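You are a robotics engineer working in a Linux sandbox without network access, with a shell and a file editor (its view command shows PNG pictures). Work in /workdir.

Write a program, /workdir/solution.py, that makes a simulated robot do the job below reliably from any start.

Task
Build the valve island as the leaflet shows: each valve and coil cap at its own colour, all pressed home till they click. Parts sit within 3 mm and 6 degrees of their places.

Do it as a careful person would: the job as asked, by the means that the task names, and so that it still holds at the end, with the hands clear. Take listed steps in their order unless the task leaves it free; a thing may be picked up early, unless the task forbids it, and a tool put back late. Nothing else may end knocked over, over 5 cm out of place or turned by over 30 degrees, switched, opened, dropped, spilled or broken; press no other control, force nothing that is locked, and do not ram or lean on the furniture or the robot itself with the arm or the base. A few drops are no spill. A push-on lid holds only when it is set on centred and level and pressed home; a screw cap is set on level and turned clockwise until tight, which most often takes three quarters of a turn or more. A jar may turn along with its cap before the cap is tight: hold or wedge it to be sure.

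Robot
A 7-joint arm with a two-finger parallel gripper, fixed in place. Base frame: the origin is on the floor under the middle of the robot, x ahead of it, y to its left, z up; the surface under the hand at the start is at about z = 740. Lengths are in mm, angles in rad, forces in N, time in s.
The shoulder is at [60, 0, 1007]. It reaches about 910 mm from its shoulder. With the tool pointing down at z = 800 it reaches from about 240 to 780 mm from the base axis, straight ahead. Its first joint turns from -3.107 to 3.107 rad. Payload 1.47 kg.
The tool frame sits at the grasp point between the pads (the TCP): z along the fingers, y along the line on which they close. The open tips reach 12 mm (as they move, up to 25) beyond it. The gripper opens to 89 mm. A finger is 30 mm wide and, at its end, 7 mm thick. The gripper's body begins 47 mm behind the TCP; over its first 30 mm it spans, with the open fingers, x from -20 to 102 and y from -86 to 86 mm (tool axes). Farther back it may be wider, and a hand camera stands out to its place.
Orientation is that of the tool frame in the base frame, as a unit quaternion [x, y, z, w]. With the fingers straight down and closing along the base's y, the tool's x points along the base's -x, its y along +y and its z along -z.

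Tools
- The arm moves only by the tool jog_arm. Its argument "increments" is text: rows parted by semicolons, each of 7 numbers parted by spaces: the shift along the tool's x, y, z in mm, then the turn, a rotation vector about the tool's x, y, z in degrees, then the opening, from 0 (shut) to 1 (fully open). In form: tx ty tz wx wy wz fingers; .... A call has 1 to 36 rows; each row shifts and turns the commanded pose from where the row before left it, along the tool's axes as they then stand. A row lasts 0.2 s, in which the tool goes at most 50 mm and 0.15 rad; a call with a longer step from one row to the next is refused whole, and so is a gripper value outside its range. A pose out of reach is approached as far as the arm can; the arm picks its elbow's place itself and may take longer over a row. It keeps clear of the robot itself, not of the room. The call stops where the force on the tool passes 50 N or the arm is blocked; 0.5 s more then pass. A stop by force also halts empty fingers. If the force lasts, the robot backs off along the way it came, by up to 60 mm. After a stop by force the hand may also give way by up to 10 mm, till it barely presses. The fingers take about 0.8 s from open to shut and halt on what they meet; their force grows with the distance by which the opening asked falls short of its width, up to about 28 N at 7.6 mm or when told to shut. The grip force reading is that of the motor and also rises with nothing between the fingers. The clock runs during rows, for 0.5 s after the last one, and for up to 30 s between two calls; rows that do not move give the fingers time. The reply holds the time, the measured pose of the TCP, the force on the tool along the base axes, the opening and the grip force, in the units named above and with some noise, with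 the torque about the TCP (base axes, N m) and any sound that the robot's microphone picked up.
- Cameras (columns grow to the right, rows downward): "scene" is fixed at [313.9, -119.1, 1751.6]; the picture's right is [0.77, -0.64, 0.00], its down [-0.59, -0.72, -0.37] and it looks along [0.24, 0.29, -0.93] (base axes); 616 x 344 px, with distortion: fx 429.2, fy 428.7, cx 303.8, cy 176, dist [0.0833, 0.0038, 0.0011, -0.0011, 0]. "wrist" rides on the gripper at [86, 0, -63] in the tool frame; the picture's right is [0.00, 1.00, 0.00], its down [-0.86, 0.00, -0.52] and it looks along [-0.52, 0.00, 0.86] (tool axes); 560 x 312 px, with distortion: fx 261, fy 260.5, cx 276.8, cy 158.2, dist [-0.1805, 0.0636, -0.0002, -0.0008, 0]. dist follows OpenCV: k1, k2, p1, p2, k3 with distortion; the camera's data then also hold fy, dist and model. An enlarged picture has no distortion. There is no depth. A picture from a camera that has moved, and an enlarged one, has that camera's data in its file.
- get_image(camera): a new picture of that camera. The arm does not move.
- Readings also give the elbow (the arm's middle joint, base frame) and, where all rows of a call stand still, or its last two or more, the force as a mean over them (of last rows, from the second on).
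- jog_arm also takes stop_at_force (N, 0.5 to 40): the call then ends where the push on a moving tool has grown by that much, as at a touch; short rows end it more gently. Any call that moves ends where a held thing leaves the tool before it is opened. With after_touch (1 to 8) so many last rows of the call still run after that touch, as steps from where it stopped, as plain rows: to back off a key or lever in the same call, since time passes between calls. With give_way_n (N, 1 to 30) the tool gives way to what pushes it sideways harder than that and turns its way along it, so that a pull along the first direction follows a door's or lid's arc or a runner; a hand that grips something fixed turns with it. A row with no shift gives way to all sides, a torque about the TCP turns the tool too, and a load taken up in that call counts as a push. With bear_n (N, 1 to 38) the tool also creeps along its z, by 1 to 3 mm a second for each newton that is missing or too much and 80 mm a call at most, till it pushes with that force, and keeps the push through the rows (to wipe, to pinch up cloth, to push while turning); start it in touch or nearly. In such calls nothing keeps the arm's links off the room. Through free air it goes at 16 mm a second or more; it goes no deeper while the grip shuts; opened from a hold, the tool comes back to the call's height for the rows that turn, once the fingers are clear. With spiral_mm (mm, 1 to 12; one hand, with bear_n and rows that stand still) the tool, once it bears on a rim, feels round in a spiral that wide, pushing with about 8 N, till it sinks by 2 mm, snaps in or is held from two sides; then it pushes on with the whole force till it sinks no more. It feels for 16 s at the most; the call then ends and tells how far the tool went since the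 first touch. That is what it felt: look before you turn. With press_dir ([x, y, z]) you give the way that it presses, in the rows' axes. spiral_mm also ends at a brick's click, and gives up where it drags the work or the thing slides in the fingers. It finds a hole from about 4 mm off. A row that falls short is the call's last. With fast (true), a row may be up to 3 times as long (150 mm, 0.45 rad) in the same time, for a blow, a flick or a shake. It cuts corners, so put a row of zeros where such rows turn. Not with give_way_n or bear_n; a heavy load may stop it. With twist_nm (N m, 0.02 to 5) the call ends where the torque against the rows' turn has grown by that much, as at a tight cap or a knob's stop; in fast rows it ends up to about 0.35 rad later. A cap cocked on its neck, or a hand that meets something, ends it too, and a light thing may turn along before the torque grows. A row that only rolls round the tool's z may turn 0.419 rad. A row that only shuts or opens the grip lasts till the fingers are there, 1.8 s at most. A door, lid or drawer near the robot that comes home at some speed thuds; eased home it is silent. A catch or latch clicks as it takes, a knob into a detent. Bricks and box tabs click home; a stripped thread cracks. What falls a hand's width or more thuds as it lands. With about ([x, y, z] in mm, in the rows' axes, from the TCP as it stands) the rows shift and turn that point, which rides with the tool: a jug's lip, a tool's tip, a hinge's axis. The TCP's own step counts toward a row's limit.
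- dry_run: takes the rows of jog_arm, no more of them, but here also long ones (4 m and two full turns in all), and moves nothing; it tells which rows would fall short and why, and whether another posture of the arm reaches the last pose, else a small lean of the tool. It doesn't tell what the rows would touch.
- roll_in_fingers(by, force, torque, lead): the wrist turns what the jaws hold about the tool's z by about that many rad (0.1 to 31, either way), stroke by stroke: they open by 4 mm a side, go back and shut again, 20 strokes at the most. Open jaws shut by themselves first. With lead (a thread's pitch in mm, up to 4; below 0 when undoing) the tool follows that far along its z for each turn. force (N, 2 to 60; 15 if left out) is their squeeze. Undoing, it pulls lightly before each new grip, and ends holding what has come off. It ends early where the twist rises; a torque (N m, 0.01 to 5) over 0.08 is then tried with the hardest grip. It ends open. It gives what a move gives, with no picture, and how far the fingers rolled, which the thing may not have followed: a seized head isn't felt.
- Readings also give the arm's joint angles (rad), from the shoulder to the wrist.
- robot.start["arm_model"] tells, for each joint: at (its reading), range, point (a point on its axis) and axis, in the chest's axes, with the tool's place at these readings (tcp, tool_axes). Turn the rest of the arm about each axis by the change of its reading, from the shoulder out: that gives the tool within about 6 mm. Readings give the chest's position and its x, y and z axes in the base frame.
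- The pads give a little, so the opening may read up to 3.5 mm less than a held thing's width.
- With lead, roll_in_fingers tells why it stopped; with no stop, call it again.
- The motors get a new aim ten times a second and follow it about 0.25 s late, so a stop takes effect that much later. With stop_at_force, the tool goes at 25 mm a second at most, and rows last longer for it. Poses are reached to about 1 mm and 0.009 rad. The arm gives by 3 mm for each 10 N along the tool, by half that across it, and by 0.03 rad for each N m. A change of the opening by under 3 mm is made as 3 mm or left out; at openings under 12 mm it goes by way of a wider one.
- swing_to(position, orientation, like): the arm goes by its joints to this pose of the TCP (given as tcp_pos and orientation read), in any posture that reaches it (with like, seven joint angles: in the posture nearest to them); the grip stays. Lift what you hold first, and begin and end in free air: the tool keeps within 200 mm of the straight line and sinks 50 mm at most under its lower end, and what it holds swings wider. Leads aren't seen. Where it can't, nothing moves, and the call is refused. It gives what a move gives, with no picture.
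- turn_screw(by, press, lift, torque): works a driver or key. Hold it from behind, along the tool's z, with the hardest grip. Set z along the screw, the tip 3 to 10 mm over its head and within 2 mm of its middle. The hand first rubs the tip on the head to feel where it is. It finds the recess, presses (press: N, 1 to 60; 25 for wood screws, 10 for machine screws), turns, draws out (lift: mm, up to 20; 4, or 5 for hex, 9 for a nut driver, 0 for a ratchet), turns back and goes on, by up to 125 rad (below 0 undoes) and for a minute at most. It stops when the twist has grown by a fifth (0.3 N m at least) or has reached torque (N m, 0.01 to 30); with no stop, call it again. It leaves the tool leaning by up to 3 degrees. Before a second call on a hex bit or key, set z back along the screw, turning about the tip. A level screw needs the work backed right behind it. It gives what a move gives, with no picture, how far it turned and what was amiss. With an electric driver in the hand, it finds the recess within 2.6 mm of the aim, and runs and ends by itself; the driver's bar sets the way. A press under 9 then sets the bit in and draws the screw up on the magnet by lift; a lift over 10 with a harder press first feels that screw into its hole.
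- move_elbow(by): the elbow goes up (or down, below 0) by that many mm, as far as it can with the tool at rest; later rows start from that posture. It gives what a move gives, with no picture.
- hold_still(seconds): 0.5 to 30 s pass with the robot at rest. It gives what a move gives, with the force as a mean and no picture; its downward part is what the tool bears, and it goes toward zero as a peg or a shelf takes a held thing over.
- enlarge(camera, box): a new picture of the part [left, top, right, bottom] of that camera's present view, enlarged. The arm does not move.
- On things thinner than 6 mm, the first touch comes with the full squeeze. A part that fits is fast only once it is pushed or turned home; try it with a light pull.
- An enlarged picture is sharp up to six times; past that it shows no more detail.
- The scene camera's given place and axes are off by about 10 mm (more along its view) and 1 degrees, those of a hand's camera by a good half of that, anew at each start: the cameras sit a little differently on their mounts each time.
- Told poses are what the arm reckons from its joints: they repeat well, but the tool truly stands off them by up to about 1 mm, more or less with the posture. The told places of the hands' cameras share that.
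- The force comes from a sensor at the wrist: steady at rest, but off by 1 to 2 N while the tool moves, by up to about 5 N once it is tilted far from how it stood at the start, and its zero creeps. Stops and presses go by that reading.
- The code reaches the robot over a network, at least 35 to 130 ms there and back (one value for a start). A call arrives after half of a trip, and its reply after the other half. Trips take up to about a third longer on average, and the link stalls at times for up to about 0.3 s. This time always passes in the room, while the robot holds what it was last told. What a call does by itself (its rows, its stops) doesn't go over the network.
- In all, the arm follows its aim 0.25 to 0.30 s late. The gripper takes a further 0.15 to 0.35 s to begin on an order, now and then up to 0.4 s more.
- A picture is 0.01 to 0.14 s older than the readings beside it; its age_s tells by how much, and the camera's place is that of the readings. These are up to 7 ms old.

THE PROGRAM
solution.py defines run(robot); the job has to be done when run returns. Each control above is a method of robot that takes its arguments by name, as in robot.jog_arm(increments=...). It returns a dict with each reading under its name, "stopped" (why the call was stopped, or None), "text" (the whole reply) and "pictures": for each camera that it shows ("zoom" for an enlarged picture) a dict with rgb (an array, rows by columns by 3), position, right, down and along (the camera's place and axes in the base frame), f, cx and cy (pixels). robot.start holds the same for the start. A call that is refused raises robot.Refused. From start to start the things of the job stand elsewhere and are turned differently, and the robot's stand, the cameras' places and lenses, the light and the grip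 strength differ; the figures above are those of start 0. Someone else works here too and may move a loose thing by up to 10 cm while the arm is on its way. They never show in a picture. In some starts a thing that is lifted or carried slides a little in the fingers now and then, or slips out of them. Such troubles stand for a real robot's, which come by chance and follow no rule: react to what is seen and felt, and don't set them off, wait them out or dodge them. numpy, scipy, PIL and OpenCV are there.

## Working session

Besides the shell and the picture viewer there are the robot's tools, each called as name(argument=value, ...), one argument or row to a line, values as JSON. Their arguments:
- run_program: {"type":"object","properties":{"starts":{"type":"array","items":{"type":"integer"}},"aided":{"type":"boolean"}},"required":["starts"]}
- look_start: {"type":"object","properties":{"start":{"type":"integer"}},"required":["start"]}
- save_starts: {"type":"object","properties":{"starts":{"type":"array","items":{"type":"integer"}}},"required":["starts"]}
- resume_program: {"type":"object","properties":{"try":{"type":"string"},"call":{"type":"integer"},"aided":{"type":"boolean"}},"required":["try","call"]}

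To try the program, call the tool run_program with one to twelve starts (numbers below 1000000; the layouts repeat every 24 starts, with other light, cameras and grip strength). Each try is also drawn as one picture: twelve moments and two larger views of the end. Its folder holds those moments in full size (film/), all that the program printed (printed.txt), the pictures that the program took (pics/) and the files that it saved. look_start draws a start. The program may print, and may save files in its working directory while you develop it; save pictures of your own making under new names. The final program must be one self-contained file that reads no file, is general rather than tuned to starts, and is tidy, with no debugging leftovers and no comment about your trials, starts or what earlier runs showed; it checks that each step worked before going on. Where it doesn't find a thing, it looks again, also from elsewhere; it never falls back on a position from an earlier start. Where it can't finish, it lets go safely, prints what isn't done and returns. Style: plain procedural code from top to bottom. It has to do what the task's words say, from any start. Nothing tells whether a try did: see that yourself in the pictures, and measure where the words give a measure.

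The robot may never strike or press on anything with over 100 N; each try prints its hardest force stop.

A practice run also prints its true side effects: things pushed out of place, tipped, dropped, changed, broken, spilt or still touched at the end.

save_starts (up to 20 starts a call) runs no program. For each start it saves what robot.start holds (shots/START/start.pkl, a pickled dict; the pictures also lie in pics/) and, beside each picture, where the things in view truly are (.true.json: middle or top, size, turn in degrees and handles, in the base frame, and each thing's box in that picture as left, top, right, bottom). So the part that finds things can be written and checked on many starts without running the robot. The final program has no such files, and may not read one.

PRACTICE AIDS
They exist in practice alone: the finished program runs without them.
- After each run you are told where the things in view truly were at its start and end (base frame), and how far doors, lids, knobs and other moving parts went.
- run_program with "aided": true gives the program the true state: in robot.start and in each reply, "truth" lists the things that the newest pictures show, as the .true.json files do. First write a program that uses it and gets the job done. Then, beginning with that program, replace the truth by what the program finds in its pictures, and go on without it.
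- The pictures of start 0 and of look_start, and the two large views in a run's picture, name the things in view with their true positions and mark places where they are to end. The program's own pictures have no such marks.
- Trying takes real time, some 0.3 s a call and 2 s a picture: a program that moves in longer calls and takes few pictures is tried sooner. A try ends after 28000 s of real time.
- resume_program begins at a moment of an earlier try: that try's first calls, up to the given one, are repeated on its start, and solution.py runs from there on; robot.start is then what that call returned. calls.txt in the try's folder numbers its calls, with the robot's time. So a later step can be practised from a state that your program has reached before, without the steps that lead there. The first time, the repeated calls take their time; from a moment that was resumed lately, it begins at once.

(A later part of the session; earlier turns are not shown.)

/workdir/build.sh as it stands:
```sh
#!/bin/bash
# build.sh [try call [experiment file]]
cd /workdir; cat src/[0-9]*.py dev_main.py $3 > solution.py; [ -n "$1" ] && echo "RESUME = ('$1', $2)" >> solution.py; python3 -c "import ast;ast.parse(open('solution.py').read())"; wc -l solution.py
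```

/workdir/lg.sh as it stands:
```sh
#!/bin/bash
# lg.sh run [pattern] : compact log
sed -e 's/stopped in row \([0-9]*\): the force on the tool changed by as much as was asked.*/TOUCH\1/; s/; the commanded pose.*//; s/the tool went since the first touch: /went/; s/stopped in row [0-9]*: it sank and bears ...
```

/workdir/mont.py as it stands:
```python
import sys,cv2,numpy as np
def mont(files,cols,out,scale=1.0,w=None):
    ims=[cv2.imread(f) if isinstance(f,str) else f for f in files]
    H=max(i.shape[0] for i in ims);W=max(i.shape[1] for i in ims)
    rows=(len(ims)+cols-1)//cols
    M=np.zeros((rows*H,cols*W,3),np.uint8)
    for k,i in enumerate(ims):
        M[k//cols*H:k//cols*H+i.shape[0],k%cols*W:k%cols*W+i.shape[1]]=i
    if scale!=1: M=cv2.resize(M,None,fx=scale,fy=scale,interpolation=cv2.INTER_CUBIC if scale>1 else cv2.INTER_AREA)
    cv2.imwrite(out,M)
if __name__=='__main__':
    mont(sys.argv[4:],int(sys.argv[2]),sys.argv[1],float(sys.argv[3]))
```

resume_program(
  try="049_start247",
  call=913,
  aided=true,
)

```text
start 247: the program ran to its end; ended at 1764 s after 210 calls; force stops 0; side effects: none; picture: runs/053_start247/film.png
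truly, at the start (base frame, mm): solenoid coil middle [716.0, 126.0, 753.0], turned 64.0 degrees; solenoid coil middle [619.0, -68.0, 762.0], turned 10.0 degrees; solenoid coil middle [699.0, 24.0, 757.0], turned -106.0 degrees; solenoid coil middle [771.0, -135.0, 753.0], turned 111.0 degrees; green valve middle [418.0, 442.0, 752.0], turned 170.0 degrees; green coil cap middle [550.0, -41.0, 756.0], turned -80.0 degrees; blue valve middle [450.0, 343.0, 753.0], turned -118.0 degrees; blue coil cap middle [576.0, -90.0, 756.0], turned -124.0 degrees; red valve middle [593.0, 518.0, 756.0], turned 90.0 degrees; red coil cap middle [567.0, -139.0, 756.0], turned -80.0 degrees; yellow valve middle [637.0, 359.0, 761.0], turned -109.0 degrees; yellow coil cap middle [522.0, 207.0, 749.0], turned -59.0 degrees; bronze silencer middle [418.0, 264.0, 747.0], turned -7.0 degrees; bronze silencer middle [406.0, 130.0, 747.0], turned -174.0 degrees; inlet elbow middle [659.0, 518.0, 758.0], turned -175.0 degrees; valve board middle [587.0, 423.0, 750.0], turned -90.0 degrees
truly, at the end (base frame, mm): solenoid coil middle [587.0, 159.0, 813.0], turned -90.0 degrees; solenoid coil middle [587.0, 116.0, 813.0], turned -90.0 degrees; solenoid coil middle [587.0, 204.0, 813.0], turned -89.0 degrees; solenoid coil middle [586.0, 246.0, 813.0], turned -90.0 degrees; green valve middle [577.0, 247.0, 799.0], turned -90.0 degrees; green coil cap middle [587.0, 247.0, 834.0], turned -93.0 degrees; blue valve middle [577.0, 203.0, 799.0], turned -90.0 degrees; blue coil cap middle [587.0, 203.0, 834.0], turned -134.0 degrees; red valve middle [577.0, 159.0, 799.0], turned -90.0 degrees; red coil cap middle [587.0, 159.0, 834.0], turned -124.0 degrees; yellow valve middle [577.0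, 115.0, 799.0], turned -90.0 degrees; yellow coil cap middle [587.0, 116.0, 834.0], turned -26.0 degrees; bronze silencer middle [560.0, 73.0, 780.0], turned 150.0 degrees; bronze silencer middle [594.0, 73.0, 780.0], turned 150.0 degrees; inlet elbow middle [572.0, 293.0, 781.0], turned -90.0 degrees; coil board middle [590.0, -85.0, 750.0], turned -80.0 degrees
[]
```

```bash
cd /workdir && ./lg.sh 053_start247 | grep -v "push" | grep -v "green\|blue\|red"| sed -n 8,50p; awk 'length>120' src/*.py | grep -v DEBUG; python3 -m pyflakes --version
```

```text
[942] misfit: 3.8 1.0 2.7 -7.5 False
[946] glance: coil n1 c0.90 e0.73 err[0.1 0.1 0.3] tilt 3/4 yaw -97/-97 near 0.73 far 0.74 moved [-0.1 -0. -0. 0. 0.1 -0.1]
[950] grip: gap 28.1 for 28.1 slack [ 0.4 0. -0.3 -0. -0.2 0. ] F[-0.1, 0.1, 0.7]
[951] turned: 0 [-0.1 -1. 0.7] [-0.04, 0.02, -0.02]
[959] inspect: coil n3 c0.84 e0.68 err[-0.5 -0.5 0.5] tilt 3/3 yaw -90/-90
[959] misfit: 3.3 1.2 2.7 -0.3 False
[965] inspect: coil n3 c0.81 e0.62 err[-0.4 -0.5 0.4] tilt 3/3 yaw -90/-90
[965] misfit: 3.3 1.0 3.3 -0.5 False
[971] misfit: 0.7 0.8 1.8 0 True
[977] misfit: 0.9 0.8 2.5 0 True
[983] misfit: 0.3 0.7 0.5 0 True
[989] inspect: yellow cap n3 c0.99 e0.70 err[-0.1 0.5 1.4] tilt 4/3 yaw -6/-26
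[989] misfit: 4.3 1.1 3.9 0 True
[1000] top press: [ 1.6 0.3 -1.1] F[-0.6, -0.6, 2.1] gap 0.0 
[1007] inspect: yellow cap n3 c0.98 e0.70 err[-0.1 -0. 1. ] tilt 1/2 yaw 34/-26
[1007] misfit: 1.7 0.7 1.1 0 True
[1014] inspect: coil n3 c0.82 e0.63 err[0.4 0.7 0.7] tilt 0/0 yaw -91/-90
[1014] misfit: 0.8 0.3 0.4 -1.0 False
[1020] inspect: coil n3 c0.90 e0.71 err[-0.8 -0.6 0.5] tilt 1/0 yaw -89/-89
[1020] misfit: 0.7 0.2 0.6 0.7 False
[1026] inspect: coil n3 c0.85 e0.61 err[-0.1 0.1 0.8] tilt 0/0 yaw -90/-90
[1026] misfit: 0.2 0.5 0.4 -0.4 False
[1032] inspect: coil n3 c0.87 e0.62 err[-0.4 0.4 0.9] tilt 1/2 yaw -90/-90
[1032] misfit: 2.2 0.6 0.7 -0.4 False
[1038] misfit: 0.4 0.8 0.2 0 True
[1044] misfit: 0.5 0.6 0.9 0 True
[1050] misfit: 0.4 0.6 0.3 0 True
[1056] inspect: yellow cap n3 c0.99 e0.73 err[-0.1 0.1 1.3] tilt 3/2 yaw 89/-26
[1056] misfit: 1.9 1.0 2.7 0 True
[1067] top press: [ 0.9 0.4 -1. ] F[-0.2, 0.3, 1.1] gap 0.0 
[1074] inspect: yellow cap n3 c0.99 e0.68 err[ 0. -0.4 0.7] tilt 1/0 yaw -88/-26
[1074] misfit: 0.4 0.4 0.9 0 True
[1080] inspect: coil n3 c0.86 e0.62 err[0.4 0.8 0.6] tilt 0/0 yaw -92/-90
[1080] misfit: 0.7 0.3 0.1 -1.7 False
[1086] inspect: coil n3 c0.82 e0.53 err[-0.6 -0.8 0.5] tilt 1/0 yaw -90/-89
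[1086] misfit: 0.5 0.1 1.1 -0.4 False
[1093] inspect: coil n3 c0.84 e0.65 err[-0.4 -0.1 0.5] tilt 0/0 yaw -91/-90
[1093] misfit: 0.5 0.2 0.2 -0.5 False
[1099] inspect: coil n3 c0.84 e0.66 err[-0.4 -0.4 0.8] tilt 1/0 yaw -90/-90
[1099] misfit: 0.5 0.4 1.0 -0.1 False
[1105] misfit: 0.7 0.4 1.3 0 True
[1111] misfit: 0.7 0.2 0.1 0 True
[1117] misfit: 0.3 0.6 0.6 0 True
python3.13: No module named pyflakes
```

```bash
cd /workdir && ./build.sh
```

```text
2076 solution.py
```

run_program(
  starts=[246,252,253,254,255,256],
)

```text
start 246: the program ran to its end; ended at 1770 s after 1059 calls; force stops 0; side effects: none; picture: runs/054_start246/film.png
truly, at the start (base frame, mm): solenoid coil middle [423.0, -520.0, 762.0], turned -135.0 degrees; solenoid coil middle [340.0, -589.0, 762.0], turned -132.0 degrees; solenoid coil middle [563.0, -485.0, 753.0], turned -39.0 degrees; solenoid coil middle [416.0, -615.0, 762.0], turned -135.0 degrees; green valve middle [682.0, 18.0, 752.0], turned 147.0 degrees; green coil cap middle [424.0, -431.0, 750.0], turned -16.0 degrees; blue valve middle [600.0, -149.0, 761.0], turned -136.0 degrees; blue coil cap middle [371.0, -506.0, 756.0], turned 166.0 degrees; red valve middle [801.0, -135.0, 752.0], turned 100.0 degrees; red coil cap middle [318.0, -537.0, 756.0], turned -135.0 degrees; yellow valve middle [639.0, -211.0, 785.0], turned 22.0 degrees; yellow coil cap middle [350.0, -182.0, 747.0], turned 109.0 degrees; bronze silencer middle [471.0, -325.0, 747.0], turned -74.0 degrees; bronze silencer middle [358.0, -674.0, 747.0], turned 115.0 degrees; inlet elbow middle [493.0, -251.0, 749.0], turned 0.0 degrees; valve board middle [681.0, -149.0, 750.0], turned -140.0 degrees
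truly, at the end (base frame, mm): solenoid coil middle [558.0, -342.0, 813.0], turned -135.0 degrees; solenoid coil middle [591.0, -310.0, 813.0], turned -135.0 degrees; solenoid coil middle [497.0, -405.0, 813.0], turned -135.0 degrees; solenoid coil middle [528.0, -373.0, 813.0], turned -135.0 degrees; green valve middle [583.0, -303.0, 799.0], turned -135.0 degrees; green coil cap middle [581.0, -334.0, 783.0], turned -30.0 degrees; blue valve middle [551.0, -335.0, 799.0], turned -135.0 degrees; blue coil cap middle [558.0, -342.0, 834.0], turned 177.0 degrees; red valve middle [520.0, -366.0, 799.0], turned -135.0 degrees; red coil cap middle [527.0, -373.0, 834.0], turned -71.0 degrees; yellow valve middle [489.0, -397.0, 799.0], turned -135.0 degrees; yellow coil cap middle [496.0, -404.0, 834.0], turned 161.0 degrees; bronze silencer middle [447.0, -415.0, 780.0], turned 106.0 degrees; bronze silencer middle [472.0, -439.0, 780.0], turned 165.0 degrees; inlet elbow middle [611.0, -268.0, 781.0], turned -135.0 degrees; valve board middle [681.0, -149.0, 750.0], turned -140.0 degrees
green cap: the part is not where it was
green cap: the fingers cannot get at it
green cap: the fingers cannot get at it
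green cap: the fingers cannot get at it
green cap: the fingers cannot get at it
green cap: it is hemmed in on all sides
green cap: the fingers cannot get at it
green cap: it is hemmed in on all sides
green cap: it is hemmed in on all sides
green cap: it is hemmed in on all sides
green cap: it is hemmed in on all sides
Not done: green cap

start 252: the program ran to its end; ended at 1709 s after 1051 calls; force stops 0; side effects: none; picture: runs/054_start252/film.png
truly, at the start (base frame, mm): solenoid coil middle [640.0, 155.0, 762.0], turned 135.0 degrees; solenoid coil middle [609.0, 89.0, 762.0], turned 60.0 degrees; solenoid coil middle [674.0, 236.0, 753.0], turned -98.0 degrees; solenoid coil middle [746.0, 60.0, 753.0], turned -155.0 degrees; green valve middle [418.0, 678.0, 758.0], turned 171.0 degrees; green coil cap middle [493.0, 234.0, 747.0], turned -164.0 degrees; blue valve middle [386.0, 595.0, 753.0], turned 174.0 degrees; blue coil cap middle [545.0, 53.0, 756.0], turned 69.0 degrees; red valve middle [584.0, 664.0, 764.0], turned 81.0 degrees; red coil cap middle [517.0, -18.0, 747.0], turned 169.0 degrees; yellow valve middle [535.0, 516.0, 760.0], turned -99.0 degrees; yellow coil cap middle [447.0, 247.0, 747.0], turned -50.0 degrees; bronze silencer middle [472.0, 333.0, 747.0], turned 83.0 degrees; bronze silencer middle [620.0, 269.0, 751.0], turned 6.0 degrees; inlet elbow middle [719.0, 431.0, 758.0], turned -72.0 degrees; coil board middle [587.0, 95.0, 750.0], turned -90.0 degrees
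truly, at the end (base frame, mm): solenoid coil middle [586.0, 397.0, 813.0], turned -90.0 degrees; solenoid coil middle [587.0, 265.0, 813.0], turned -90.0 degrees; solenoid coil middle [587.0, 309.0, 813.0], turned -90.0 degrees; solenoid coil middle [587.0, 354.0, 813.0], turned -89.0 degrees; green valve middle [577.0, 397.0, 799.0], turned -90.0 degrees; green coil cap middle [587.0, 397.0, 834.0], turned 146.0 degrees; blue valve middle [577.0, 353.0, 799.0], turned -90.0 degrees; blue coil cap middle [587.0, 353.0, 834.0], turned 124.0 degrees; red valve middle [577.0, 309.0, 799.0], turned -90.0 degrees; red coil cap middle [587.0, 309.0, 834.0], turned 115.0 degrees; yellow valve middle [577.0, 265.0, 799.0], turned -90.0 degrees; yellow coil cap middle [587.0, 265.0, 834.0], turned -62.0 degrees; bronze silencer middle [560.0, 223.0, 780.0], turned 151.0 degrees; bronze silencer middle [594.0, 223.0, 780.0], turned -90.0 degrees; inlet elbow middle [571.0, 443.0, 781.0], turned -90.0 degrees; coil board middle [587.0, 95.0, 750.0], turned -90.0 degrees
The valve island is built.

start 253: the program ran to its end; ended at 1741 s after 1194 calls; force stops 0; side effects: none; picture: runs/054_start253/film.png
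truly, at the start (base frame, mm): solenoid coil middle [530.0, -484.0, 758.0], turned 10.0 degrees; solenoid coil middle [482.0, -543.0, 762.0], turned 21.0 degrees; solenoid coil middle [537.0, -564.0, 762.0], turned -135.0 degrees; solenoid coil middle [427.0, -669.0, 753.0], turned -70.0 degrees; green valve middle [610.0, 13.0, 752.0], turned 144.0 degrees; green coil cap middle [445.0, -472.0, 756.0], turned 173.0 degrees; blue valve middle [559.0, -102.0, 755.0], turned -138.0 degrees; blue coil cap middle [424.0, -502.0, 756.0], turned -135.0 degrees; red valve middle [744.0, -84.0, 787.0], turned 78.0 degrees; red coil cap middle [282.0, -525.0, 747.0], turned 82.0 degrees; yellow valve middle [667.0, -190.0, 761.0], turned -166.0 degrees; yellow coil cap middle [507.0, -324.0, 747.0], turned 90.0 degrees; bronze silencer middle [461.0, -272.0, 747.0], turned -175.0 degrees; bronze silencer middle [620.0, -483.0, 747.0], turned 43.0 degrees; inlet elbow middle [771.0, -232.0, 749.0], turned -85.0 degrees; coil board middle [447.0, -525.0, 750.0], turned -135.0 degrees
truly, at the end (base frame, mm): solenoid coil middle [567.0, -404.0, 813.0], turned -135.0 degrees; solenoid coil middle [599.0, -374.0, 813.0], turned -135.0 degrees; solenoid coil middle [630.0, -342.0, 813.0], turned -135.0 degrees; solenoid coil middle [660.0, -311.0, 813.0], turned -135.0 degrees; green valve middle [653.0, -304.0, 799.0], turned -135.0 degrees; green coil cap middle [660.0, -311.0, 834.0], turned 109.0 degrees; blue valve middle [622.0, -335.0, 799.0], turned -135.0 degrees; blue coil cap middle [629.0, -342.0, 834.0], turned -104.0 degrees; red valve middle [591.0, -366.0, 799.0], turned -135.0 degrees; red coil cap middle [598.0, -373.0, 834.0], turned -57.0 degrees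; yellow valve middle [560.0, -397.0, 799.0], turned -135.0 degrees; yellow coil cap middle [567.0, -404.0, 834.0], turned -62.0 degrees; bronze silencer middle [542.0, -439.0, 780.0], turned 105.0 degrees; bronze silencer middle [518.0, -415.0, 780.0], turned 105.0 degrees; inlet elbow middle [682.0, -268.0, 781.0], turned -135.0 degrees; valve board middle [704.0, -109.0, 750.0], turned -138.0 degrees
green valve: the part is not where it was
coil: it is nowhere to be seen
silencer: the part is not where it was
The valve island is built.

start 254: the program ran to its end; ended at 1786 s after 1100 calls; force stops 0; side effects: none; picture: runs/054_start254/film.png
truly, at the start (base frame, mm): solenoid coil middle [532.0, -521.0, 762.0], turned -135.0 degrees; solenoid coil middle [354.0, -581.0, 753.0], turned -58.0 degrees; solenoid coil middle [539.0, -675.0, 753.0], turned 156.0 degrees; solenoid coil middle [453.0, -642.0, 757.0], turned -68.0 degrees; green valve middle [681.0, 3.0, 787.0], turned -139.0 degrees; green coil cap middle [417.0, -428.0, 756.0], turned -13.0 degrees; blue valve middle [627.0, -44.0, 787.0], turned -139.0 degrees; blue coil cap middle [392.0, -487.0, 756.0], turned 133.0 degrees; red valve middle [762.0, -146.0, 788.0], turned -36.0 degrees; red coil cap middle [348.0, -491.0, 756.0], turned -139.0 degrees; yellow valve middle [699.0, -176.0, 761.0], turned -144.0 degrees; yellow coil cap middle [387.0, -392.0, 756.0], turned -135.0 degrees; bronze silencer middle [555.0, -214.0, 747.0], turned -50.0 degrees; bronze silencer middle [487.0, -238.0, 747.0], turned -2.0 degrees; inlet elbow middle [590.0, -162.0, 749.0], turned 169.0 degrees; coil board middle [415.0, -491.0, 750.0], turned -135.0 degrees
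truly, at the end (base frame, mm): solenoid coil middle [531.0, -370.0, 813.0], turned -135.0 degrees; solenoid coil middle [625.0, -276.0, 813.0], turned -135.0 degrees; solenoid coil middle [593.0, -307.0, 813.0], turned -135.0 degrees; solenoid coil middle [563.0, -338.0, 813.0], turned -135.0 degrees; green valve middle [618.0, -269.0, 799.0], turned -135.0 degrees; green coil cap middle [625.0, -276.0, 834.0], turned -11.0 degrees; blue valve middle [587.0, -300.0, 799.0], turned -135.0 degrees; blue coil cap middle [594.0, -307.0, 834.0], turned -164.0 degrees; red valve middle [556.0, -331.0, 799.0], turned -135.0 degrees; red coil cap middle [563.0, -338.0, 834.0], turned -115.0 degrees; yellow valve middle [524.0, -362.0, 799.0], turned -135.0 degrees; yellow coil cap middle [532.0, -369.0, 834.0], turned -121.0 degrees; bronze silencer middle [483.0, -380.0, 780.0], turned -76.0 degrees; bronze silencer middle [507.0, -404.0, 780.0], turned 105.0 degrees; inlet elbow middle [647.0, -233.0, 781.0], turned -135.0 degrees; valve board middle [705.0, -80.0, 750.0], turned -139.0 degrees
coil: the part is not where it was
The valve island is built.

start 255: the program ran to its end; ended at 1297 s after 818 calls; force stops 0; side effects: none; picture: runs/054_start255/film.png
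truly, at the start (base frame, mm): solenoid coil middle [633.0, 11.0, 756.0], turned 153.0 degrees; solenoid coil middle [626.0, -171.0, 762.0], turned 95.0 degrees; solenoid coil middle [679.0, -119.0, 762.0], turned -90.0 degrees; solenoid coil middle [739.0, -180.0, 753.0], turned 25.0 degrees; green valve middle [376.0, 351.0, 759.0], turned -164.0 degrees; green coil cap middle [457.0, 42.0, 747.0], turned 65.0 degrees; blue valve middle [430.0, 210.0, 752.0], turned -108.0 degrees; blue coil cap middle [546.0, -168.0, 756.0], turned -17.0 degrees; red valve middle [581.0, 378.0, 761.0], turned -47.0 degrees; red coil cap middle [584.0, -225.0, 756.0], turned 7.0 degrees; yellow valve middle [548.0, 283.0, 761.0], turned -74.0 degrees; yellow coil cap middle [390.0, -57.0, 747.0], turned -43.0 degrees; bronze silencer middle [447.0, -275.0, 747.0], turned 64.0 degrees; bronze silencer middle [624.0, -227.0, 756.0], turned 49.0 degrees; inlet elbow middle [670.0, 40.0, 758.0], turned 147.0 degrees; valve board middle [512.0, 354.0, 750.0], turned -74.0 degrees
truly, at the end (base frame, mm): solenoid coil middle [587.0, 59.0, 813.0], turned -92.0 degrees; solenoid coil middle [587.0, 147.0, 813.0], turned -90.0 degrees; solenoid coil middle [587.0, 103.0, 813.0], turned -90.0 degrees; solenoid coil middle [587.0, 16.0, 813.0], turned -91.0 degrees; green valve middle [577.0, 147.0, 799.0], turned -90.0 degrees; green coil cap middle [587.0, 147.0, 834.0], turned 138.0 degrees; blue valve middle [577.0, 103.0, 799.0], turned -90.0 degrees; blue coil cap middle [587.0, 103.0, 834.0], turned -39.0 degrees; red valve middle [577.0, 59.0, 799.0], turned -90.0 degrees; red coil cap middle [587.0, 59.0, 834.0], turned 19.0 degrees; yellow valve middle [577.0, 15.0, 799.0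], turned -90.0 degrees; yellow coil cap middle [587.0, 15.0, 834.0], turned 61.0 degrees; bronze silencer middle [560.0, -27.0, 780.0], turned 150.0 degrees; bronze silencer middle [594.0, -27.0, 780.0], turned -150.0 degrees; inlet elbow middle [572.0, 193.0, 781.0], turned -89.0 degrees; coil board middle [587.0, -155.0, 750.0], turned -90.0 degrees
The valve island is built.

start 256: the program ran to its end; ended at 1973 s after 1301 calls; force stops 1, the hardest at 50 N; side effects: none; picture: runs/054_start256/film.png
truly, at the start (base frame, mm): solenoid coil middle [563.0, 40.0, 762.0], turned -94.0 degrees; solenoid coil middle [591.0, -13.0, 762.0], turned -173.0 degrees; solenoid coil middle [634.0, 125.0, 762.0], turned -107.0 degrees; solenoid coil middle [688.0, -33.0, 752.0], turned 119.0 degrees; green valve middle [493.0, 592.0, 763.0], turned 95.0 degrees; green coil cap middle [528.0, 122.0, 756.0], turned 155.0 degrees; blue valve middle [471.0, 499.0, 762.0], turned -175.0 degrees; blue coil cap middle [513.0, 44.0, 756.0], turned -81.0 degrees; red valve middle [646.0, 617.0, 761.0], turned 89.0 degrees; red coil cap middle [520.0, -5.0, 756.0], turned -81.0 degrees; yellow valve middle [664.0, 429.0, 760.0], turned -161.0 degrees; yellow coil cap middle [524.0, 199.0, 750.0], turned 13.0 degrees; bronze silencer middle [774.0, 46.0, 747.0], turned -140.0 degrees; bronze silencer middle [484.0, 240.0, 747.0], turned 123.0 degrees; inlet elbow middle [629.0, 180.0, 750.0], turned -40.0 degrees; coil board middle [544.0, 49.0, 750.0], turned -81.0 degrees
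truly, at the end (base frame, mm): solenoid coil middle [586.0, 215.0, 813.0], turned -90.0 degrees; solenoid coil middle [587.0, 260.0, 813.0], turned -90.0 degrees; solenoid coil middle [588.0, 303.0, 813.0], turned -90.0 degrees; solenoid coil middle [587.0, 347.0, 813.0], turned -90.0 degrees; green valve middle [577.0, 347.0, 799.0], turned -90.0 degrees; green coil cap middle [587.0, 347.0, 834.0], turned 177.0 degrees; blue valve middle [577.0, 303.0, 799.0], turned -90.0 degrees; blue coil cap middle [588.0, 304.0, 834.0], turned -50.0 degrees; red valve middle [577.0, 259.0, 799.0], turned -90.0 degrees; red coil cap middle [587.0, 259.0, 834.0], turned -137.0 degrees; yellow valve middle [577.0, 215.0, 799.0], turned -90.0 degrees; yellow coil cap middle [586.0, 215.0, 835.0], turned -98.0 degrees; bronze silencer middle [560.0, 173.0, 780.0], turned 30.0 degrees; bronze silencer middle [594.0, 173.0, 780.0], turned -150.0 degrees; inlet elbow middle [571.0, 393.0, 781.0], turned -89.0 degrees; coil board middle [544.0, 49.0, 750.0], turned -81.0 degrees
elbow: a swing was stopped: the held thing left the tool; the commanded pose is now the measured one
red valve: the hand met something, or lost what it held
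yellow valve: the part is not where it was
yellow valve: a swing was stopped: the held thing left the tool; the commanded pose is now the measured one
coil: the hand met something, or lost what it held
silencer: a swing was stopped: the held thing left the tool; the commanded pose is now the measured one
The valve island is built.
```

```bash
cd /workdir && python3 sm.py 054; ./lg.sh 054_start246 | grep -n "green cap" | head -20
```

```text
== 054_start246
 survey67 |74 grecap 8/15* <<78 the part is not where >> |86 greval 15/15* |113 greval 30/60 ! 18N |150 bluval 28/60 ! 14N |188 redval 45/45* |213 redval 30/60 ! 28N |253 yelval 0/0 ! 17N |290 coi 0/0 felt 14N |332 coi 0/0 felt 12N |367 coi 1/0 13N |400 coi 3/0 felt 13N |437 grecap 9/15 27N <<474 the fingers cannot get>> <<480 the fingers cannot get>> <<488 the fingers cannot get>> <<494 the fingers cannot get>> <<500 it is hemmed in on all>> |506 blucap 1/0 ! 18N |544 redcap 3/0 ! 17N |581 yelcap 2/0 ! 15N |619 sil 11/11* |643 sil 64/30 FAR 5N ! TOP26N |728 sil 63/30 felt 6N turn0 ! |813 elb 5/5* |840 elb 5/6* |865 elb 60/23* FAR |891 elb 2/0* |913 elb 60/30 FAR 5N ! <<980 the fingers cannot get>> <<989 it is hemmed in on all>> <<995 it is hemmed in on all>> <<1001 it is hemmed in on all>> <<1008 it is hemmed in on all>> <<1059 green cap>>
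== 054_start252
 survey71 |80 elb 29/None |101 greval 21/15* |127 greval 30/60 ! 17N |168 bluval 15/0* FAR |190 bluval 30/60 ! 11N |225 redval 54/None survey290 |296 redval 1/0* |318 redval 44/45 ! 21N |362 yelval 17/0* |385 yelval 45/45 ! 20N |425 coi 1/0 13N |459 coi 14/15 felt 14N |496 coi 1/0 felt 12N |535 coi 0/0 felt 13N |575 grecap 3/0 ! -1N |607 blucap 2/0 ! 19N |643 redcap 13/15 ! 18N |677 yelcap 1/0 ! 13N |712 sil 16/30* |734 sil 35/60 5N ! |789 sil 4/4* |816 sil 50/45 5N ! |873 elb 15/51* |896 elb 5/6* |918 elb 60/23* FAR |942 elb 58/30 5N ! <<1051 The valve island is bu>>
== 054_start253
 survey66['coil'] |73 elb 21/None FAR |96 greval 30/60 <<102 the part is not where >> |109 greval 29/60 FAR ! 23N |150 bluval 40/60 FAR ! 25N |193 redval 1/0 FAR FAR felt ! 16N |239 yelval 0/0* |262 yelval 30/60 ! 18N |303 coi 60/None FAR |329 coi 30/60* FAR |352 coi 15/15 FAR FAR felt 13N |389 coi 17/15 FAR felt 12N |427 coi 1/0 felt 13N survey498['coil'] survey523['coil'] <<523 it is nowhere to be se>> survey564['coil'] survey589 |595 coi 20/0 13N |639 grecap 1/0 ! 21N |678 blucap 3/0 FAR 24N ! TOP26N |737 redcap 16/15 ! 14N |771 yelcap 3/0 FAR ! 16N |808 sil 64/30 4N FAR ! TOP24N |887 sil 11/11* |911 sil 49/45 <<915 the part is not where >> survey963 |970 sil 4/4* |994 sil 50/45 5N FAR ! |1051 elb 60/23* FAR |1075 elb 45/45 FAR 6N FAR ! <<1193 The valve island is bu>>
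== 054_start254
 survey66 |74 greval 1/0 ! 13N |110 bluval 1/0 FAR felt ! 20N |153 redval 14/15 ! 15N |189 yelval 1/0* |211 yelval 45/45 ! 21N |248 coi 0/0 13N |284 coi 17/45 <<289 the part is not where >> survey337 |344 coi 46/45 12N |381 coi 43/None |403 coi 30/60 12N |430 coi 2/0 13N |466 coi 0/0 felt 12N |502 grecap 1/0 ! 15N |537 blucap 1/0 ! 18N |575 redcap 2/0 ! 22N |613 yelcap 0/0 ! 16N |647 sil 5/4* |670 sil 49/45 4N ! |733 sil 4/4* |759 sil 50/45 6N ! TOP28N |841 elb 5/4* |867 elb 5/7* |892 elb 9/14* |916 elb 5/5* |940 elb 5/7* |962 elb 16/68* |991 elb 30/60 4N ! <<1099 The valve island is bu>>
== 054_start255
 survey64 |70 greval 37/45 FAR ! 20N |109 bluval 31/60 ! 22N |150 redval 30/60 ! 23N |188 yelval 53/30 ! 22N |225 coi 1/0 13N |259 coi 15/15 12N |293 coi 10/0 felt 13N |330 coi 2/0 felt 12N |367 grecap 4/0 ! 22N |403 blucap 1/0 ! 22N |441 redcap 1/0 ! 16N |476 yelcap 2/0 ! 23N |512 sil 5/4* |537 sil 49/45 5N ! |590 sil 11/11* |614 sil 64/30 felt 6N ! TOP31N |694 elb 16/45* |719 elb 34/60 6N ! <<818 The valve island is bu>>
== 054_start256
 survey71 |77 elb 6/18* thud <<87 the held thing left th>> |97 greval 17/45 ! 21N |137 bluval 17/60 FAR felt 29N FAR ! TOP40N |236 redval 45/None LOST <<245 the hand met something>> |254 redval 41/None |275 redval 28/60 ! 22N |316 yelval 19/0* |339 yelval 30/60 <<343 the part is not where >> survey391 |398 yelval 1/0* thud <<408 the held thing left th>> |416 yelval 0/0* |440 yelval 45/45 ! 21N |478 coi 1/0* FAR |502 coi 30/60* |526 coi 1/0 LOST <<535 the hand met something>> survey585 |592 coi 29/60* |616 coi 60/30* FAR |641 coi 0/0 13N |675 coi 0/0 12N |709 coi 1/0 12N |742 coi 0/0 felt 14N |779 grecap 3/0 ! 21N |817 blucap 1/0 ! 21N |853 redcap 2/0 ! 22N |891 yelcap 5/15 FAR ! 31N pop |933 sil 16/16* thud <<943 the held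 thing left th>> survey993 |1000 sil 11/11* |1023 sil 49/45 5N ! TOP28N |1103 sil 4/4* |1128 sil 49/45 felt 4N ! |1188 elb 29/60 5N FAR ! <<1299 The valve island is bu>>
7:[67] shut in: green cap inf inf
8:[74] inspect: green cap n3 c0.92 e0.39 
9:[74] move: green cap cost 6.7 axis [ 1. 0. -0.] lean 8/15 w19.0 open 28.0 way 9 at [136. -22. -27.]
10:[78] glance: green cap n1 c0.35 e0.34 near 0.34 far 0.37 moved [ 0. 0. 0. 0. -0. -0.]
11:[78] PRINT: green cap: the part is not where it was
162:[437] inspect: green cap n3 c0.94 e0.42 
164:[437] move: green cap cost 3.7 axis [ 1. -0. 0.] lean 9/15 w19.0 open 26.0 way 0 at [140. -23. -27.]
165:[441] glance: green cap n1 c0.89 e0.43 near 0.43 far 0.44 moved [-0.1 -0.1 -0. -0. 0. 0. ]
167:[450] glance: green cap n1 c0.83 e0.48 near 0.48 far 0.49 moved [-0. -0. 0. -0. 0. 0.]
183:[474] inspect: green cap n3 c0.91 e0.56 
185:[474] PRINT: green cap: the fingers cannot get at it
186:[480] inspect: green cap n3 c0.86 e0.54 
188:[480] PRINT: green cap: the fingers cannot get at it
189:[488] inspect: green cap n3 c0.71 e0.51 
191:[488] PRINT: green cap: the fingers cannot get at it
192:[494] inspect: green cap n3 c0.72 e0.56 
194:[494] PRINT: green cap: the fingers cannot get at it
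195:[500] inspect: green cap n3 c0.83 e0.55 
197:[500] PRINT: green cap: it is hemmed in on all sides
383:[980] inspect: green cap n3 c0.90 e0.55 
```

View /workdir/runs/054_start246/film.png

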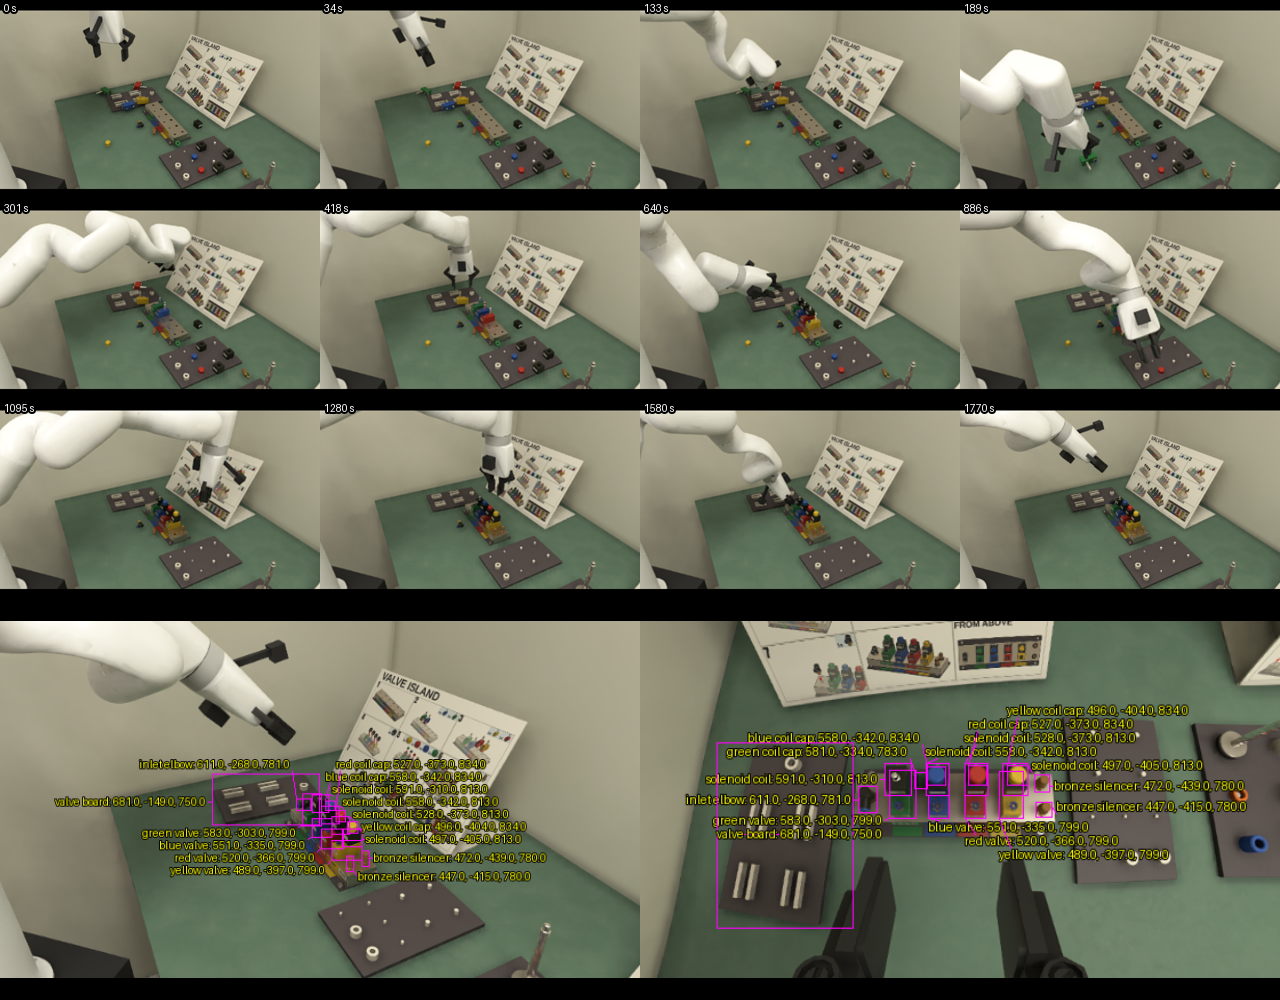

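```bash
cd /workdir && ./lg.sh 054_start246 | sed -n 162,186p; ./lg.sh 054_start256 | grep -A32 "move: yellow cap"; ./lg.sh 054_start256 | grep -A1 "inspect: yellow cap" | tail -4
```

```text
[437] inspect: green cap n3 c0.94 e0.42 
[437] misfit: 205.5 -82.2 24.1 0 False
[437] move: green cap cost 3.7 axis [ 1. -0. 0.] lean 9/15 w19.0 open 26.0 way 0 at [140. -23. -27.]
[441] glance: green cap n1 c0.89 e0.43 near 0.43 far 0.44 moved [-0.1 -0.1 -0. -0. 0. 0. ]
[445] grip: gap 19.3 for 19.0 slack [-0.1 -0. 0.3 -0. 0.1 0. ] F[-0.4, 0.0, -0.1]
[450] glance: green cap n1 c0.83 e0.48 near 0.48 far 0.49 moved [-0. -0. 0. -0. 0. 0.]
[452] lowered: [ 0.6 0.7 13.3] F[-0.3, 0.4, -0.1] gap 18.7 TOUCH3
[453] push: h 15.7 xy [ 577.7 -325.6] d [-1.1 1.3 -3.4] F[-0.7 0.1 2.9] T[0.07, -0.04, -0.01] rot [-0. -0.3 -0. ]
[454] push: h 15.6 xy [ 577.8 -325.5] d [-2.1 1.7 -6.8] F[ 0. -0.4 6.3] T[0.11, -0.11, -0.02] rot [-0. -0.5 -0.1]
[455] push: h 15.5 xy [ 577.9 -325.4] d [ -2.9 1.9 -10.2] F[-0.4 0.6 9.9] T[0.19, -0.14, 0.0] rot [ 0. -0.4 -0. ]
[456] push: h 10.9 xy [ 576.6 -328.8] d [-2.4 5.9 -9.1] F[ 1.6 -4.4 7. ] T[0.03, -0.2, -0.11] rot [-0.4 0.2 -0.4]
[457] push: h 10.7 xy [ 576.9 -328.5] d [ -3.3 5.3 -12.4] F[ 0.8 -3.5 12. ] T[0.12, -0.23, -0.07] rot [ 0.1 -0.2 0.3]
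[458] push: h 9.1 xy [ 577. -328.7] d [ -4. 5.4 -14.3] F[ 0.7 -3.2 14.6] T[0.17, -0.31, -0.08] rot [-0.1 -0.3 0.2]
[459] push: h 8.6 xy [ 576.8 -328.9] d [ -4.4 5.4 -17. ] F[ 0.1 -2.2 17.9] T[0.28, -0.27, -0.03] rot [ 0.2 -0.3 -0. ]
[460] push: h 8.4 xy [ 576.8 -329.1] d [ -4.5 5.4 -17.6] F[-0.6 -1.5 18.9] T[0.3, -0.28, -0.02] rot [-0.3 0.1 -0.3]
[461] push: h 2.4 xy [ 574.8 -330.1] d [ -3.4 6.6 -15.1] F[ 0.5 -4.2 15. ] T[0.19, -0.28, -0.07] rot [ 0.1 0.2 -0.1]
[462] push: h 2.0 xy [ 574.7 -330.1] d [ -4. 6.4 -18.2] F[-1.5 -2.5 20.4] T[0.33, -0.31, -0.07] rot [ 0.3 -0.2 0. ]
[463] push: h 1.6 xy [ 574.8 -330.2] d [ -5.1 6.5 -21.4] F[-1.3 -3.2 23. ] T[0.38, -0.39, -0.08] rot [-0.3 -0.5 -0.1]
[464] push: h 0.8 xy [ 575.1 -330.5] d [ -6.3 6.7 -24.1] F[-0.7 -1.5 26.6] T[0.39, -0.35, -0.07] rot [ 0.1 -0.2 0.1]
[465] push: h -1.4 xy [ 574.4 -331.5] d [ -6.5 7.9 -25.4] F[ 0.5 -3.3 26.8] T[0.41, -0.23, -0.04] rot [-0.2 0.3 -0. ]
[465] pressed: [ 6.9 2.7 -3.9] F[0.2, -2.9, 28.5] gap 18.0 
[474] inspect: green cap n3 c0.91 e0.56 
[474] misfit: 23.5 -51.5 123.0 0 False
[474] PRINT: green cap: the fingers cannot get at it
[480] inspect: green cap n3 c0.86 e0.54 
[891] move: yellow cap cost 2.0 axis [1. 0. 0.] lean 5/15 w19.0 open 26.0 way 0 at [ 82. -51. -29.]
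[896] glance: yellow cap n1 c0.71 e0.61 near 0.61 far 0.64 moved [-0.2 0. -0.1 -0. 0.1 -0. ]
[900] grip: gap 18.9 for 19.0 slack [-0.6 0. -0.1 -0. -0. 0. ] F[0.3, -0.3, -0.1]
[905] glance: yellow cap n1 c0.81 e0.60 near 0.37 far 0.60 moved [-1.6 -0.1 -1.6 -0.1 2. -0. ] FAR
[907] lowered: [0.2 0.2 6.7] F[0.3, 0.0, 0.3] gap 18.9 stops so far: 1, the hardest at 50 N ; TOUCH6
[908] push: h 8.1 xy [587.6 217. ] d [-0.5 0.4 -2.4] F[ 0.7 -0.1 2.6] T[-0.06, 0.03, -0.01] rot [ 0.1 -0.1 -0. ]
[909] push: h 3.3 xy [587.1 217.2] d [-0.8 -0.1 -1.1] F[ 3. 0.4 -1.2] T[-0.06, -0.01, -0.01] rot [ 0.1 -0.1 -0. ]
[910] push: h 2.9 xy [587.2 217.6] d [-1.2 -0.7 -4.2] F[-0.1 -0.8 6.3] T[-0.01, 0.09, -0.01] rot [ 0. -0.3 0. ]
[911] push: h 2.8 xy [587.3 217.5] d [-2.1 -1.1 -7.6] F[-0.2 0.5 9.8] T[0.0, 0.05, -0.02] rot [ 0.2 -0.1 0.1]
[912] push: h 2.8 xy [587.5 217.6] d [ -3.2 -1.4 -11.1] F[-0.9 -0.4 13.8] T[-0.03, 0.09, -0.02] rot [ 0.2 -0.3 0. ]
[913] push: h 2.8 xy [587.7 217.6] d [ -4.4 -1.8 -14.6] F[-1.1 -0.9 18.6] T[0.0, 0.14, -0.01] rot [-0. -0.2 -0. ]
[914] push: h 2.6 xy [587.8 217.2] d [ -5.4 -1.8 -17.9] F[-1. -0.8 22.2] T[0.0, 0.1, -0.01] rot [ 0.1 -0.4 0. ]
[915] push: h 1.2 xy [587.8 216.8] d [ -6.4 -1.9 -20. ] F[ 0.2 -0.3 23.8] T[-0.03, 0.04, -0.02] rot [-0.2 -0.1 -0.1]
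[916] push: h 0.1 xy [587.9 216.8] d [ -7.3 -2.2 -22.4] F[-2. -0.8 28.3] T[-0.1, 0.11, -0.01] rot [ 0.2 0.1 -0.1]
[917] [-0.2, -0.2, 30.9] heard: snap ; stops so far: 1, the hardest at 50 N
[917] push: h -0.7 xy [587.3 216.5] d [ -7.9 -2.3 -25.1] F[-0.6 0. 30.8] T[-0.17, 0.23, 0.0] rot [ 0. 0. -0.1]
[917] pressed: [ 1.2 -0.6 -3.2] F[-0.2, -0.2, 30.9] gap 18.9 heard: snap ; stops so far: 1, the hardest at 50 N
[918] [0.7, 0.1, 2.0] heard: pop ; stops so far: 1, the hardest at 50 N
[926] inspect: yellow cap n3 c1.00 e0.71 
[926] misfit: 0.3 1.1 1.1 0 True
[933] inspect: silencer n3 c0.96 e0.51 
[933] misfit: 214.0 -41.6 94.3 9.6 False
[933] move: silencer cost 11.2 axis [0. 0. 1.] lean 16/16 w36.0 open 44.0 way 5 at [243. 203. -24.]
[937] glance: silencer n1 c0.98 e0.62 near 0.62 far 0.64 moved [-0.2 -0.1 -0.1 -0. 0. 0. ]
[941] grip: gap 35.9 for 36.0 slack [ 0.1 -0. 0.5 0. 0.2 0. ] F[0.4, 0.1, 0.4]
[943] reply: swing_to [-0.6, 1.3, 1.2] heard: thud ; stops so far: 1, the hardest at 50 N ; stopped: the held thing left the tool
[943] PRINT: silencer: a swing was stopped: the held thing left the tool
[952] inspect: silencer n3 c0.00 e0.00 
[993] survey: missing []
[1000] inspect: silencer n3 c0.97 e0.58 
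[1000] misfit: 125.9 -41.6 94.3 -27.1 False
[1000] move: silencer cost 10.1 axis [ 1. 0. -0.] lean 11/11 w15.0 open 22.0 way 8 at [ 46. -101. -24.]
[1004] glance: silencer n1 c0.93 e0.48 near 0.48 far 0.55 moved [ 0.1 0.1 0.1 -0. -0. 0. ]
[926] misfit: 0.3 1.1 1.1 0 True
--
[1297] inspect: yellow cap n3 c1.00 e0.73 
[1297] misfit: 0.7 1.1 0.5 0 True
```

```bash
cd /workdir && grep -l "pop" runs/*/log.txt | while read f; do echo "== $f"; grep -B2 "heard: pop" $f | cut -c1-170; done | tail -60; head -5 runs/043_start241/calls.txt; grep -c . runs/043_start241/calls.txt; grep -i "pop\|snap" runs/043_start241/calls.txt | head
```

```text
== runs/024_start0/log.txt
[585 970s] glance: red valve n1 c0.59 e0.27 err[  1.  -12.3 -12.6] tilt 85/0 yaw 90/-90 moved [ 0.1  0.  -0.1  0.1  0.  -0. ]
[589 975s] grip: gap 54.1 for 53.7 slack [-0.9  0.   0.9 -0.  -0.2  0. ] F[-5.9, 0.2, 3.2]
[590 978s]   reply: jog_arm [-6.0, 0.1, 7.1] heard: pop ; stopped in row 1: the force on the tool changed by as much as was asked; the commanded pose now lies on the row'
== runs/025_start1/log.txt
[743 1616s] glance: red cap n1 c0.97 e0.52 err[-0.8 -0.4 -0.1] tilt 14/1 yaw -117/-138 near 0.52 far 0.53 moved [ 0.   0.1  0.   0.   0.  -0. ]
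[747 1623s] grip: gap 18.8 for 19.0 slack [ 0.6  0.  -0.6 -0.   0.1  0. ] F[-1.4, -0.4, 0.3]
[748 1628s]   reply: jog_arm [0.0, -0.8, -0.2] heard: pop ; stopped in row 2: the force on the tool changed by as much as was asked; the commanded pose now lies on the ro
== runs/025_start7/log.txt
[1125 2479s] glance: silencer n1 c0.98 e0.62 err[-0.5 -0.3  0. ] tilt 0/0 yaw -103/138 near 0.62 far 0.64 moved [ 0.2 -0.3  0.1 -0.1 -0.1 -0. ]
[1129 2484s] grip: gap 13.3 for 14.1 slack [ 0.3  0.  -0.1  0.  -0.2  0. ] F[-0.2, 0.8, 0.2]
[1130 2485s]   reply: jog_arm [0.7, -0.1, 10.1] heard: pop ; stopped in row 1: the force on the tool changed by as much as was asked; the commanded pose now lies on the r
== runs/031_start26/log.txt
[826 1196s] glance: yellow cap n1 c0.97 e0.59 err[-0.4  0.7  0.3] tilt 1/0 yaw 66/-180 near 0.59 far 0.61 moved [-0.  -0.1  0.  -0.   0.  -0. ]
[830 1199s] grip: gap 18.9 for 19.0 slack [ 0.5  0.  -0.8 -0.   0.1 -0. ] F[-0.3, -0.5, -0.4]
[831 1201s]   reply: jog_arm [-0.8, -0.2, -1.9] heard: pop
--
[932 1360s] push: h -0.3 xy [607.7 168. ] d [-14.9  -3.  -32.6] F[ 8.6  0.7 37.9] T[0.31, 0.48, -0.06] rot [ 0.  -0.2 -0. ]
[932 1360s] pressed: [-2.5 14.1 -2.8] F[8.0, 0.4, 36.0] gap 18.9 
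[933 1361s]   reply: jog_arm [-0.6, -0.4, -0.5] heard: pop
--
[1477 1900s] glance: elbow n1 c0.87 e0.61 err[-0.9  0.5  0.5] tilt 0/0 yaw -93/-92 near 0.61 far 0.61 moved [ 0.1 -0.5  0.1 -0.2 -0.   0. ]
[1481 1903s] grip: gap 26.9 for 28.3 slack [-0.2  0.   0.2 -0.   0.1 -0. ] F[-0.2, 0.2, -0.1]
[1482 1906s]   reply: jog_arm [-0.8, -0.1, -0.7] heard: pop
== runs/042_start212/log.txt
[564 762s] push: h -1.5 xy [584.8 202. ] d [ -7.6  -2.9 -19.5] F[ 0.8  0.  25. ] T[0.01, -0.17, 0.02] rot [-0.  -0.4  0.4]
[564 762s] pressed: [ 0.  -0.1 -4. ] F[0.8, -0.1, 25.6] gap 18.7 heard: snap
[565 763s]   reply: jog_arm [-0.4, -0.3, 2.0] heard: pop
--
[603 805s] push: h -1.7 xy [581.1 155.7] d [ -6.7  -1.9 -18.4] F[ 1.7  0.2 24.4] T[0.12, -0.06, -0.03] rot [-0.1 -0.  -0.2]
[603 805s] pressed: [ 0.  -0.  -4.2] F[1.5, 0.4, 25.0] gap 18.7 heard: snap
[604 806s]   reply: jog_arm [0.3, 0.3, 1.9] heard: pop
== runs/052_start247/log.txt
[994 389s] glance: yellow cap n1 c0.79 e0.64 err[0.1 0.5 1.6] tilt 3/4 yaw -175/-26 near 0.64 far 0.72 moved [-0.1  0.4 -0.   0.1  0.  -0. ]
[998 393s] grip: gap 18.8 for 19.0 slack [ 0.8 -0.   0.5 -0.   0.2  0. ] F[0.7, 0.1, 0.6]
[999 395s]   reply: jog_arm [0.1, 0.3, -1.6] heard: pop
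== runs/054_start256/log.txt
[917 1475s] push: h -0.7 xy [587.3 216.5] d [ -7.9  -2.3 -25.1] F[-0.6  0.  30.8] T[-0.17, 0.23, 0.0] rot [ 0.   0.  -0.1]
[917 1475s] pressed: [ 1.2 -0.6 -3.2] F[-0.2, -0.2, 30.9] gap 18.9 heard: snap ; stops so far: 1, the hardest at 50 N
[918 1477s]   reply: jog_arm [0.7, 0.1, 2.0] heard: pop ; stops so far: 1, the hardest at 50 N
1 3.4 s swing_to
2 3.5 s enlarge
3 5.6 s swing_to
4 5.6 s enlarge
5 8.2 s swing_to
941
```

```bash
cd /workdir && cat R.py | head -60; cat L.py | head -30
```

```text
from L import *
import os
_K=[]
def kinds():
    if not _K: _K.append(make_kinds())
    return _K[0]
def rundir(r): return sorted(glob.glob(f'/workdir/runs/{int(r):03d}_start*'))[0] if '_' not in str(r) else f'/workdir/runs/{r}'
def rec(r):
    Rr=pickle.load(open(rundir(r)+'/rec.pkl','rb'))
    for e in Rr:
        for v in getattr(e,'views',[]): v.rgb=np.ascontiguousarray(cv2.imdecode(v.png,1)[...,::-1])
    return Rr
def jobof(Rr,e=None):
    S=[x for x in Rr if x.tag=='survey'][0]
    job=Bag(manifold=S.manifold,fixtures=S.fixtures,foreign=unfor(S.foreign),balance=S.balance,arm=S.arm,lens=S.lens,random=np.random.default_rng(0),failures=[],held=None,gap=60)
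    note_heights(job)
    job.parts=list_parts(job) if 0 else [Bag(kind=kinds()[n],pose=p,home=False,stops=[],seat=job.manifold@pose(place=q)) for (n,p),q in zip((e or S).parts,SEATS)]
    return job
SEATS=[(x,0,0) for x in STATIONS.values()]+[(x,10,28) for x in STATIONS.values()]+[(x,10,55) for x in STATIONS.values()]+[(108,17,0),(108,-17,0),(-112,0,0)]
def ready(job,e):
    part=job.parts[e.index]
    for v in e.views: imagine(job,develop(job,v),placed_parts(job,without=part))
    return part
def show(Rr,calls,out='v/a.png',cols=4,scale=1.0,lines=True):
    ims=[]
    for e in Rr:
        if e.call in calls and hasattr(e,'views'):
            job=jobof(Rr,e); part=ready(job,e)
            for v in e.views:
                im=draw(part.kind.form,e.pose,v,scale=1.4) if lines else cv2.resize((255*(v.rgb[:,:,::-1]/255.)**.75).astype(np.uint8),None,fx=1.4,fy=1.4)
                w=im.shape[1]; h=im.shape[0]; im=np.ascontiguousarray(im[:,(w-int(h*1.15))//2:(w+int(h*1.15))//2]); cv2.putText(im,f'{e.call} {e.tag}',(4,16),0,.55,(255,255,255)); ims.append(im)
    mont(ims,cols,out,scale)
def state(Rr,call):
    st=[e for e in Rr if e.tag=='state' and e.call<=call][-1]
    job=jobof(Rr); vars(job).update(st.job)
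    for p,q in zip(job.parts,st.parts): vars(p).update(q)
    refresh(job); return job
if __name__=='__main__':
    show(rec(sys.argv[1]),[int(c) for c in sys.argv[2:] if c!='n'],lines='n' not in sys.argv)
import glob,pickle,time,sys
from mont import mont
def DEBUG(*a): print(*a)
for f in sorted(glob.glob('/workdir/src/[0-9]*.py')): exec(compile(open(f).read(),f,'exec'))
def draw_solids(im,view,placed,solids,col=(255,0,255),s=1):
    for b in solids:
        h=cv2.convexHull((((project(view,carry(placed,b.corners))+.5)*s-.5)*16).astype(np.int32))
        cv2.polylines(im,[h],True,col,1,cv2.LINE_AA,4)
    return im
def load(s):
    f=sorted(glob.glob(f'/workdir/runs/02[23]_start{s}/log.pkl'))[-1]
    D=pickle.load(open(f,'rb'))
    job=Bag(manifold=D['M'],lens=D['lens'],arm=D['arm'],joints=D['joints'],tool=D['tool'],aim=D['tool'],gap=0,held=None,parts=[],random=np.random.default_rng(0),pressed=None,in_hand=None)
    return job,D
def up(im):  # map array (x,y) -> picture
    return np.ascontiguousarray(np.swapaxes(im,0,1)[::-1])
def paint0(view, near, solids, placed):
    to_part = inverse(placed) @ view.pose
    h,w=near.shape
    u,v=np.meshgrid(np.arange(w),np.arange(h)); rays=np.stack([(u-view.centre[0])/view.f,(v-view.centre[1])/view.f,np.ones_like(u)]).reshape(3,-1).astype(np.float32)
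    for b in solids:
        hgt=b.planes[:,:3]@to_part[:3,3]+b.planes[:,3]
        s=(-(b.planes[:,:3]@to_part[:3,:3])/hgt[:,None]).astype(np.float32)@rays
        e=s[hgt>0].min(0); l=s[hgt<0].max(0,initial=0)
        np.maximum(near,(e*(e>l)).reshape(h,w),out=near)
def prep0(v):
    v.edges=edge_field(v); v.nearness=np.zeros(v.rgb.shape[:2],np.float32)
    if hasattr(v,'tool'):
        g=round(v.gap/4)*4; paint0(v,v.nearness,hand_shape(g,g).fingers,v.tool)
    return v
```

```bash
cd /workdir && python3 R.py 054_start246 437 441 450 74 78
```

```text
(no output)
```

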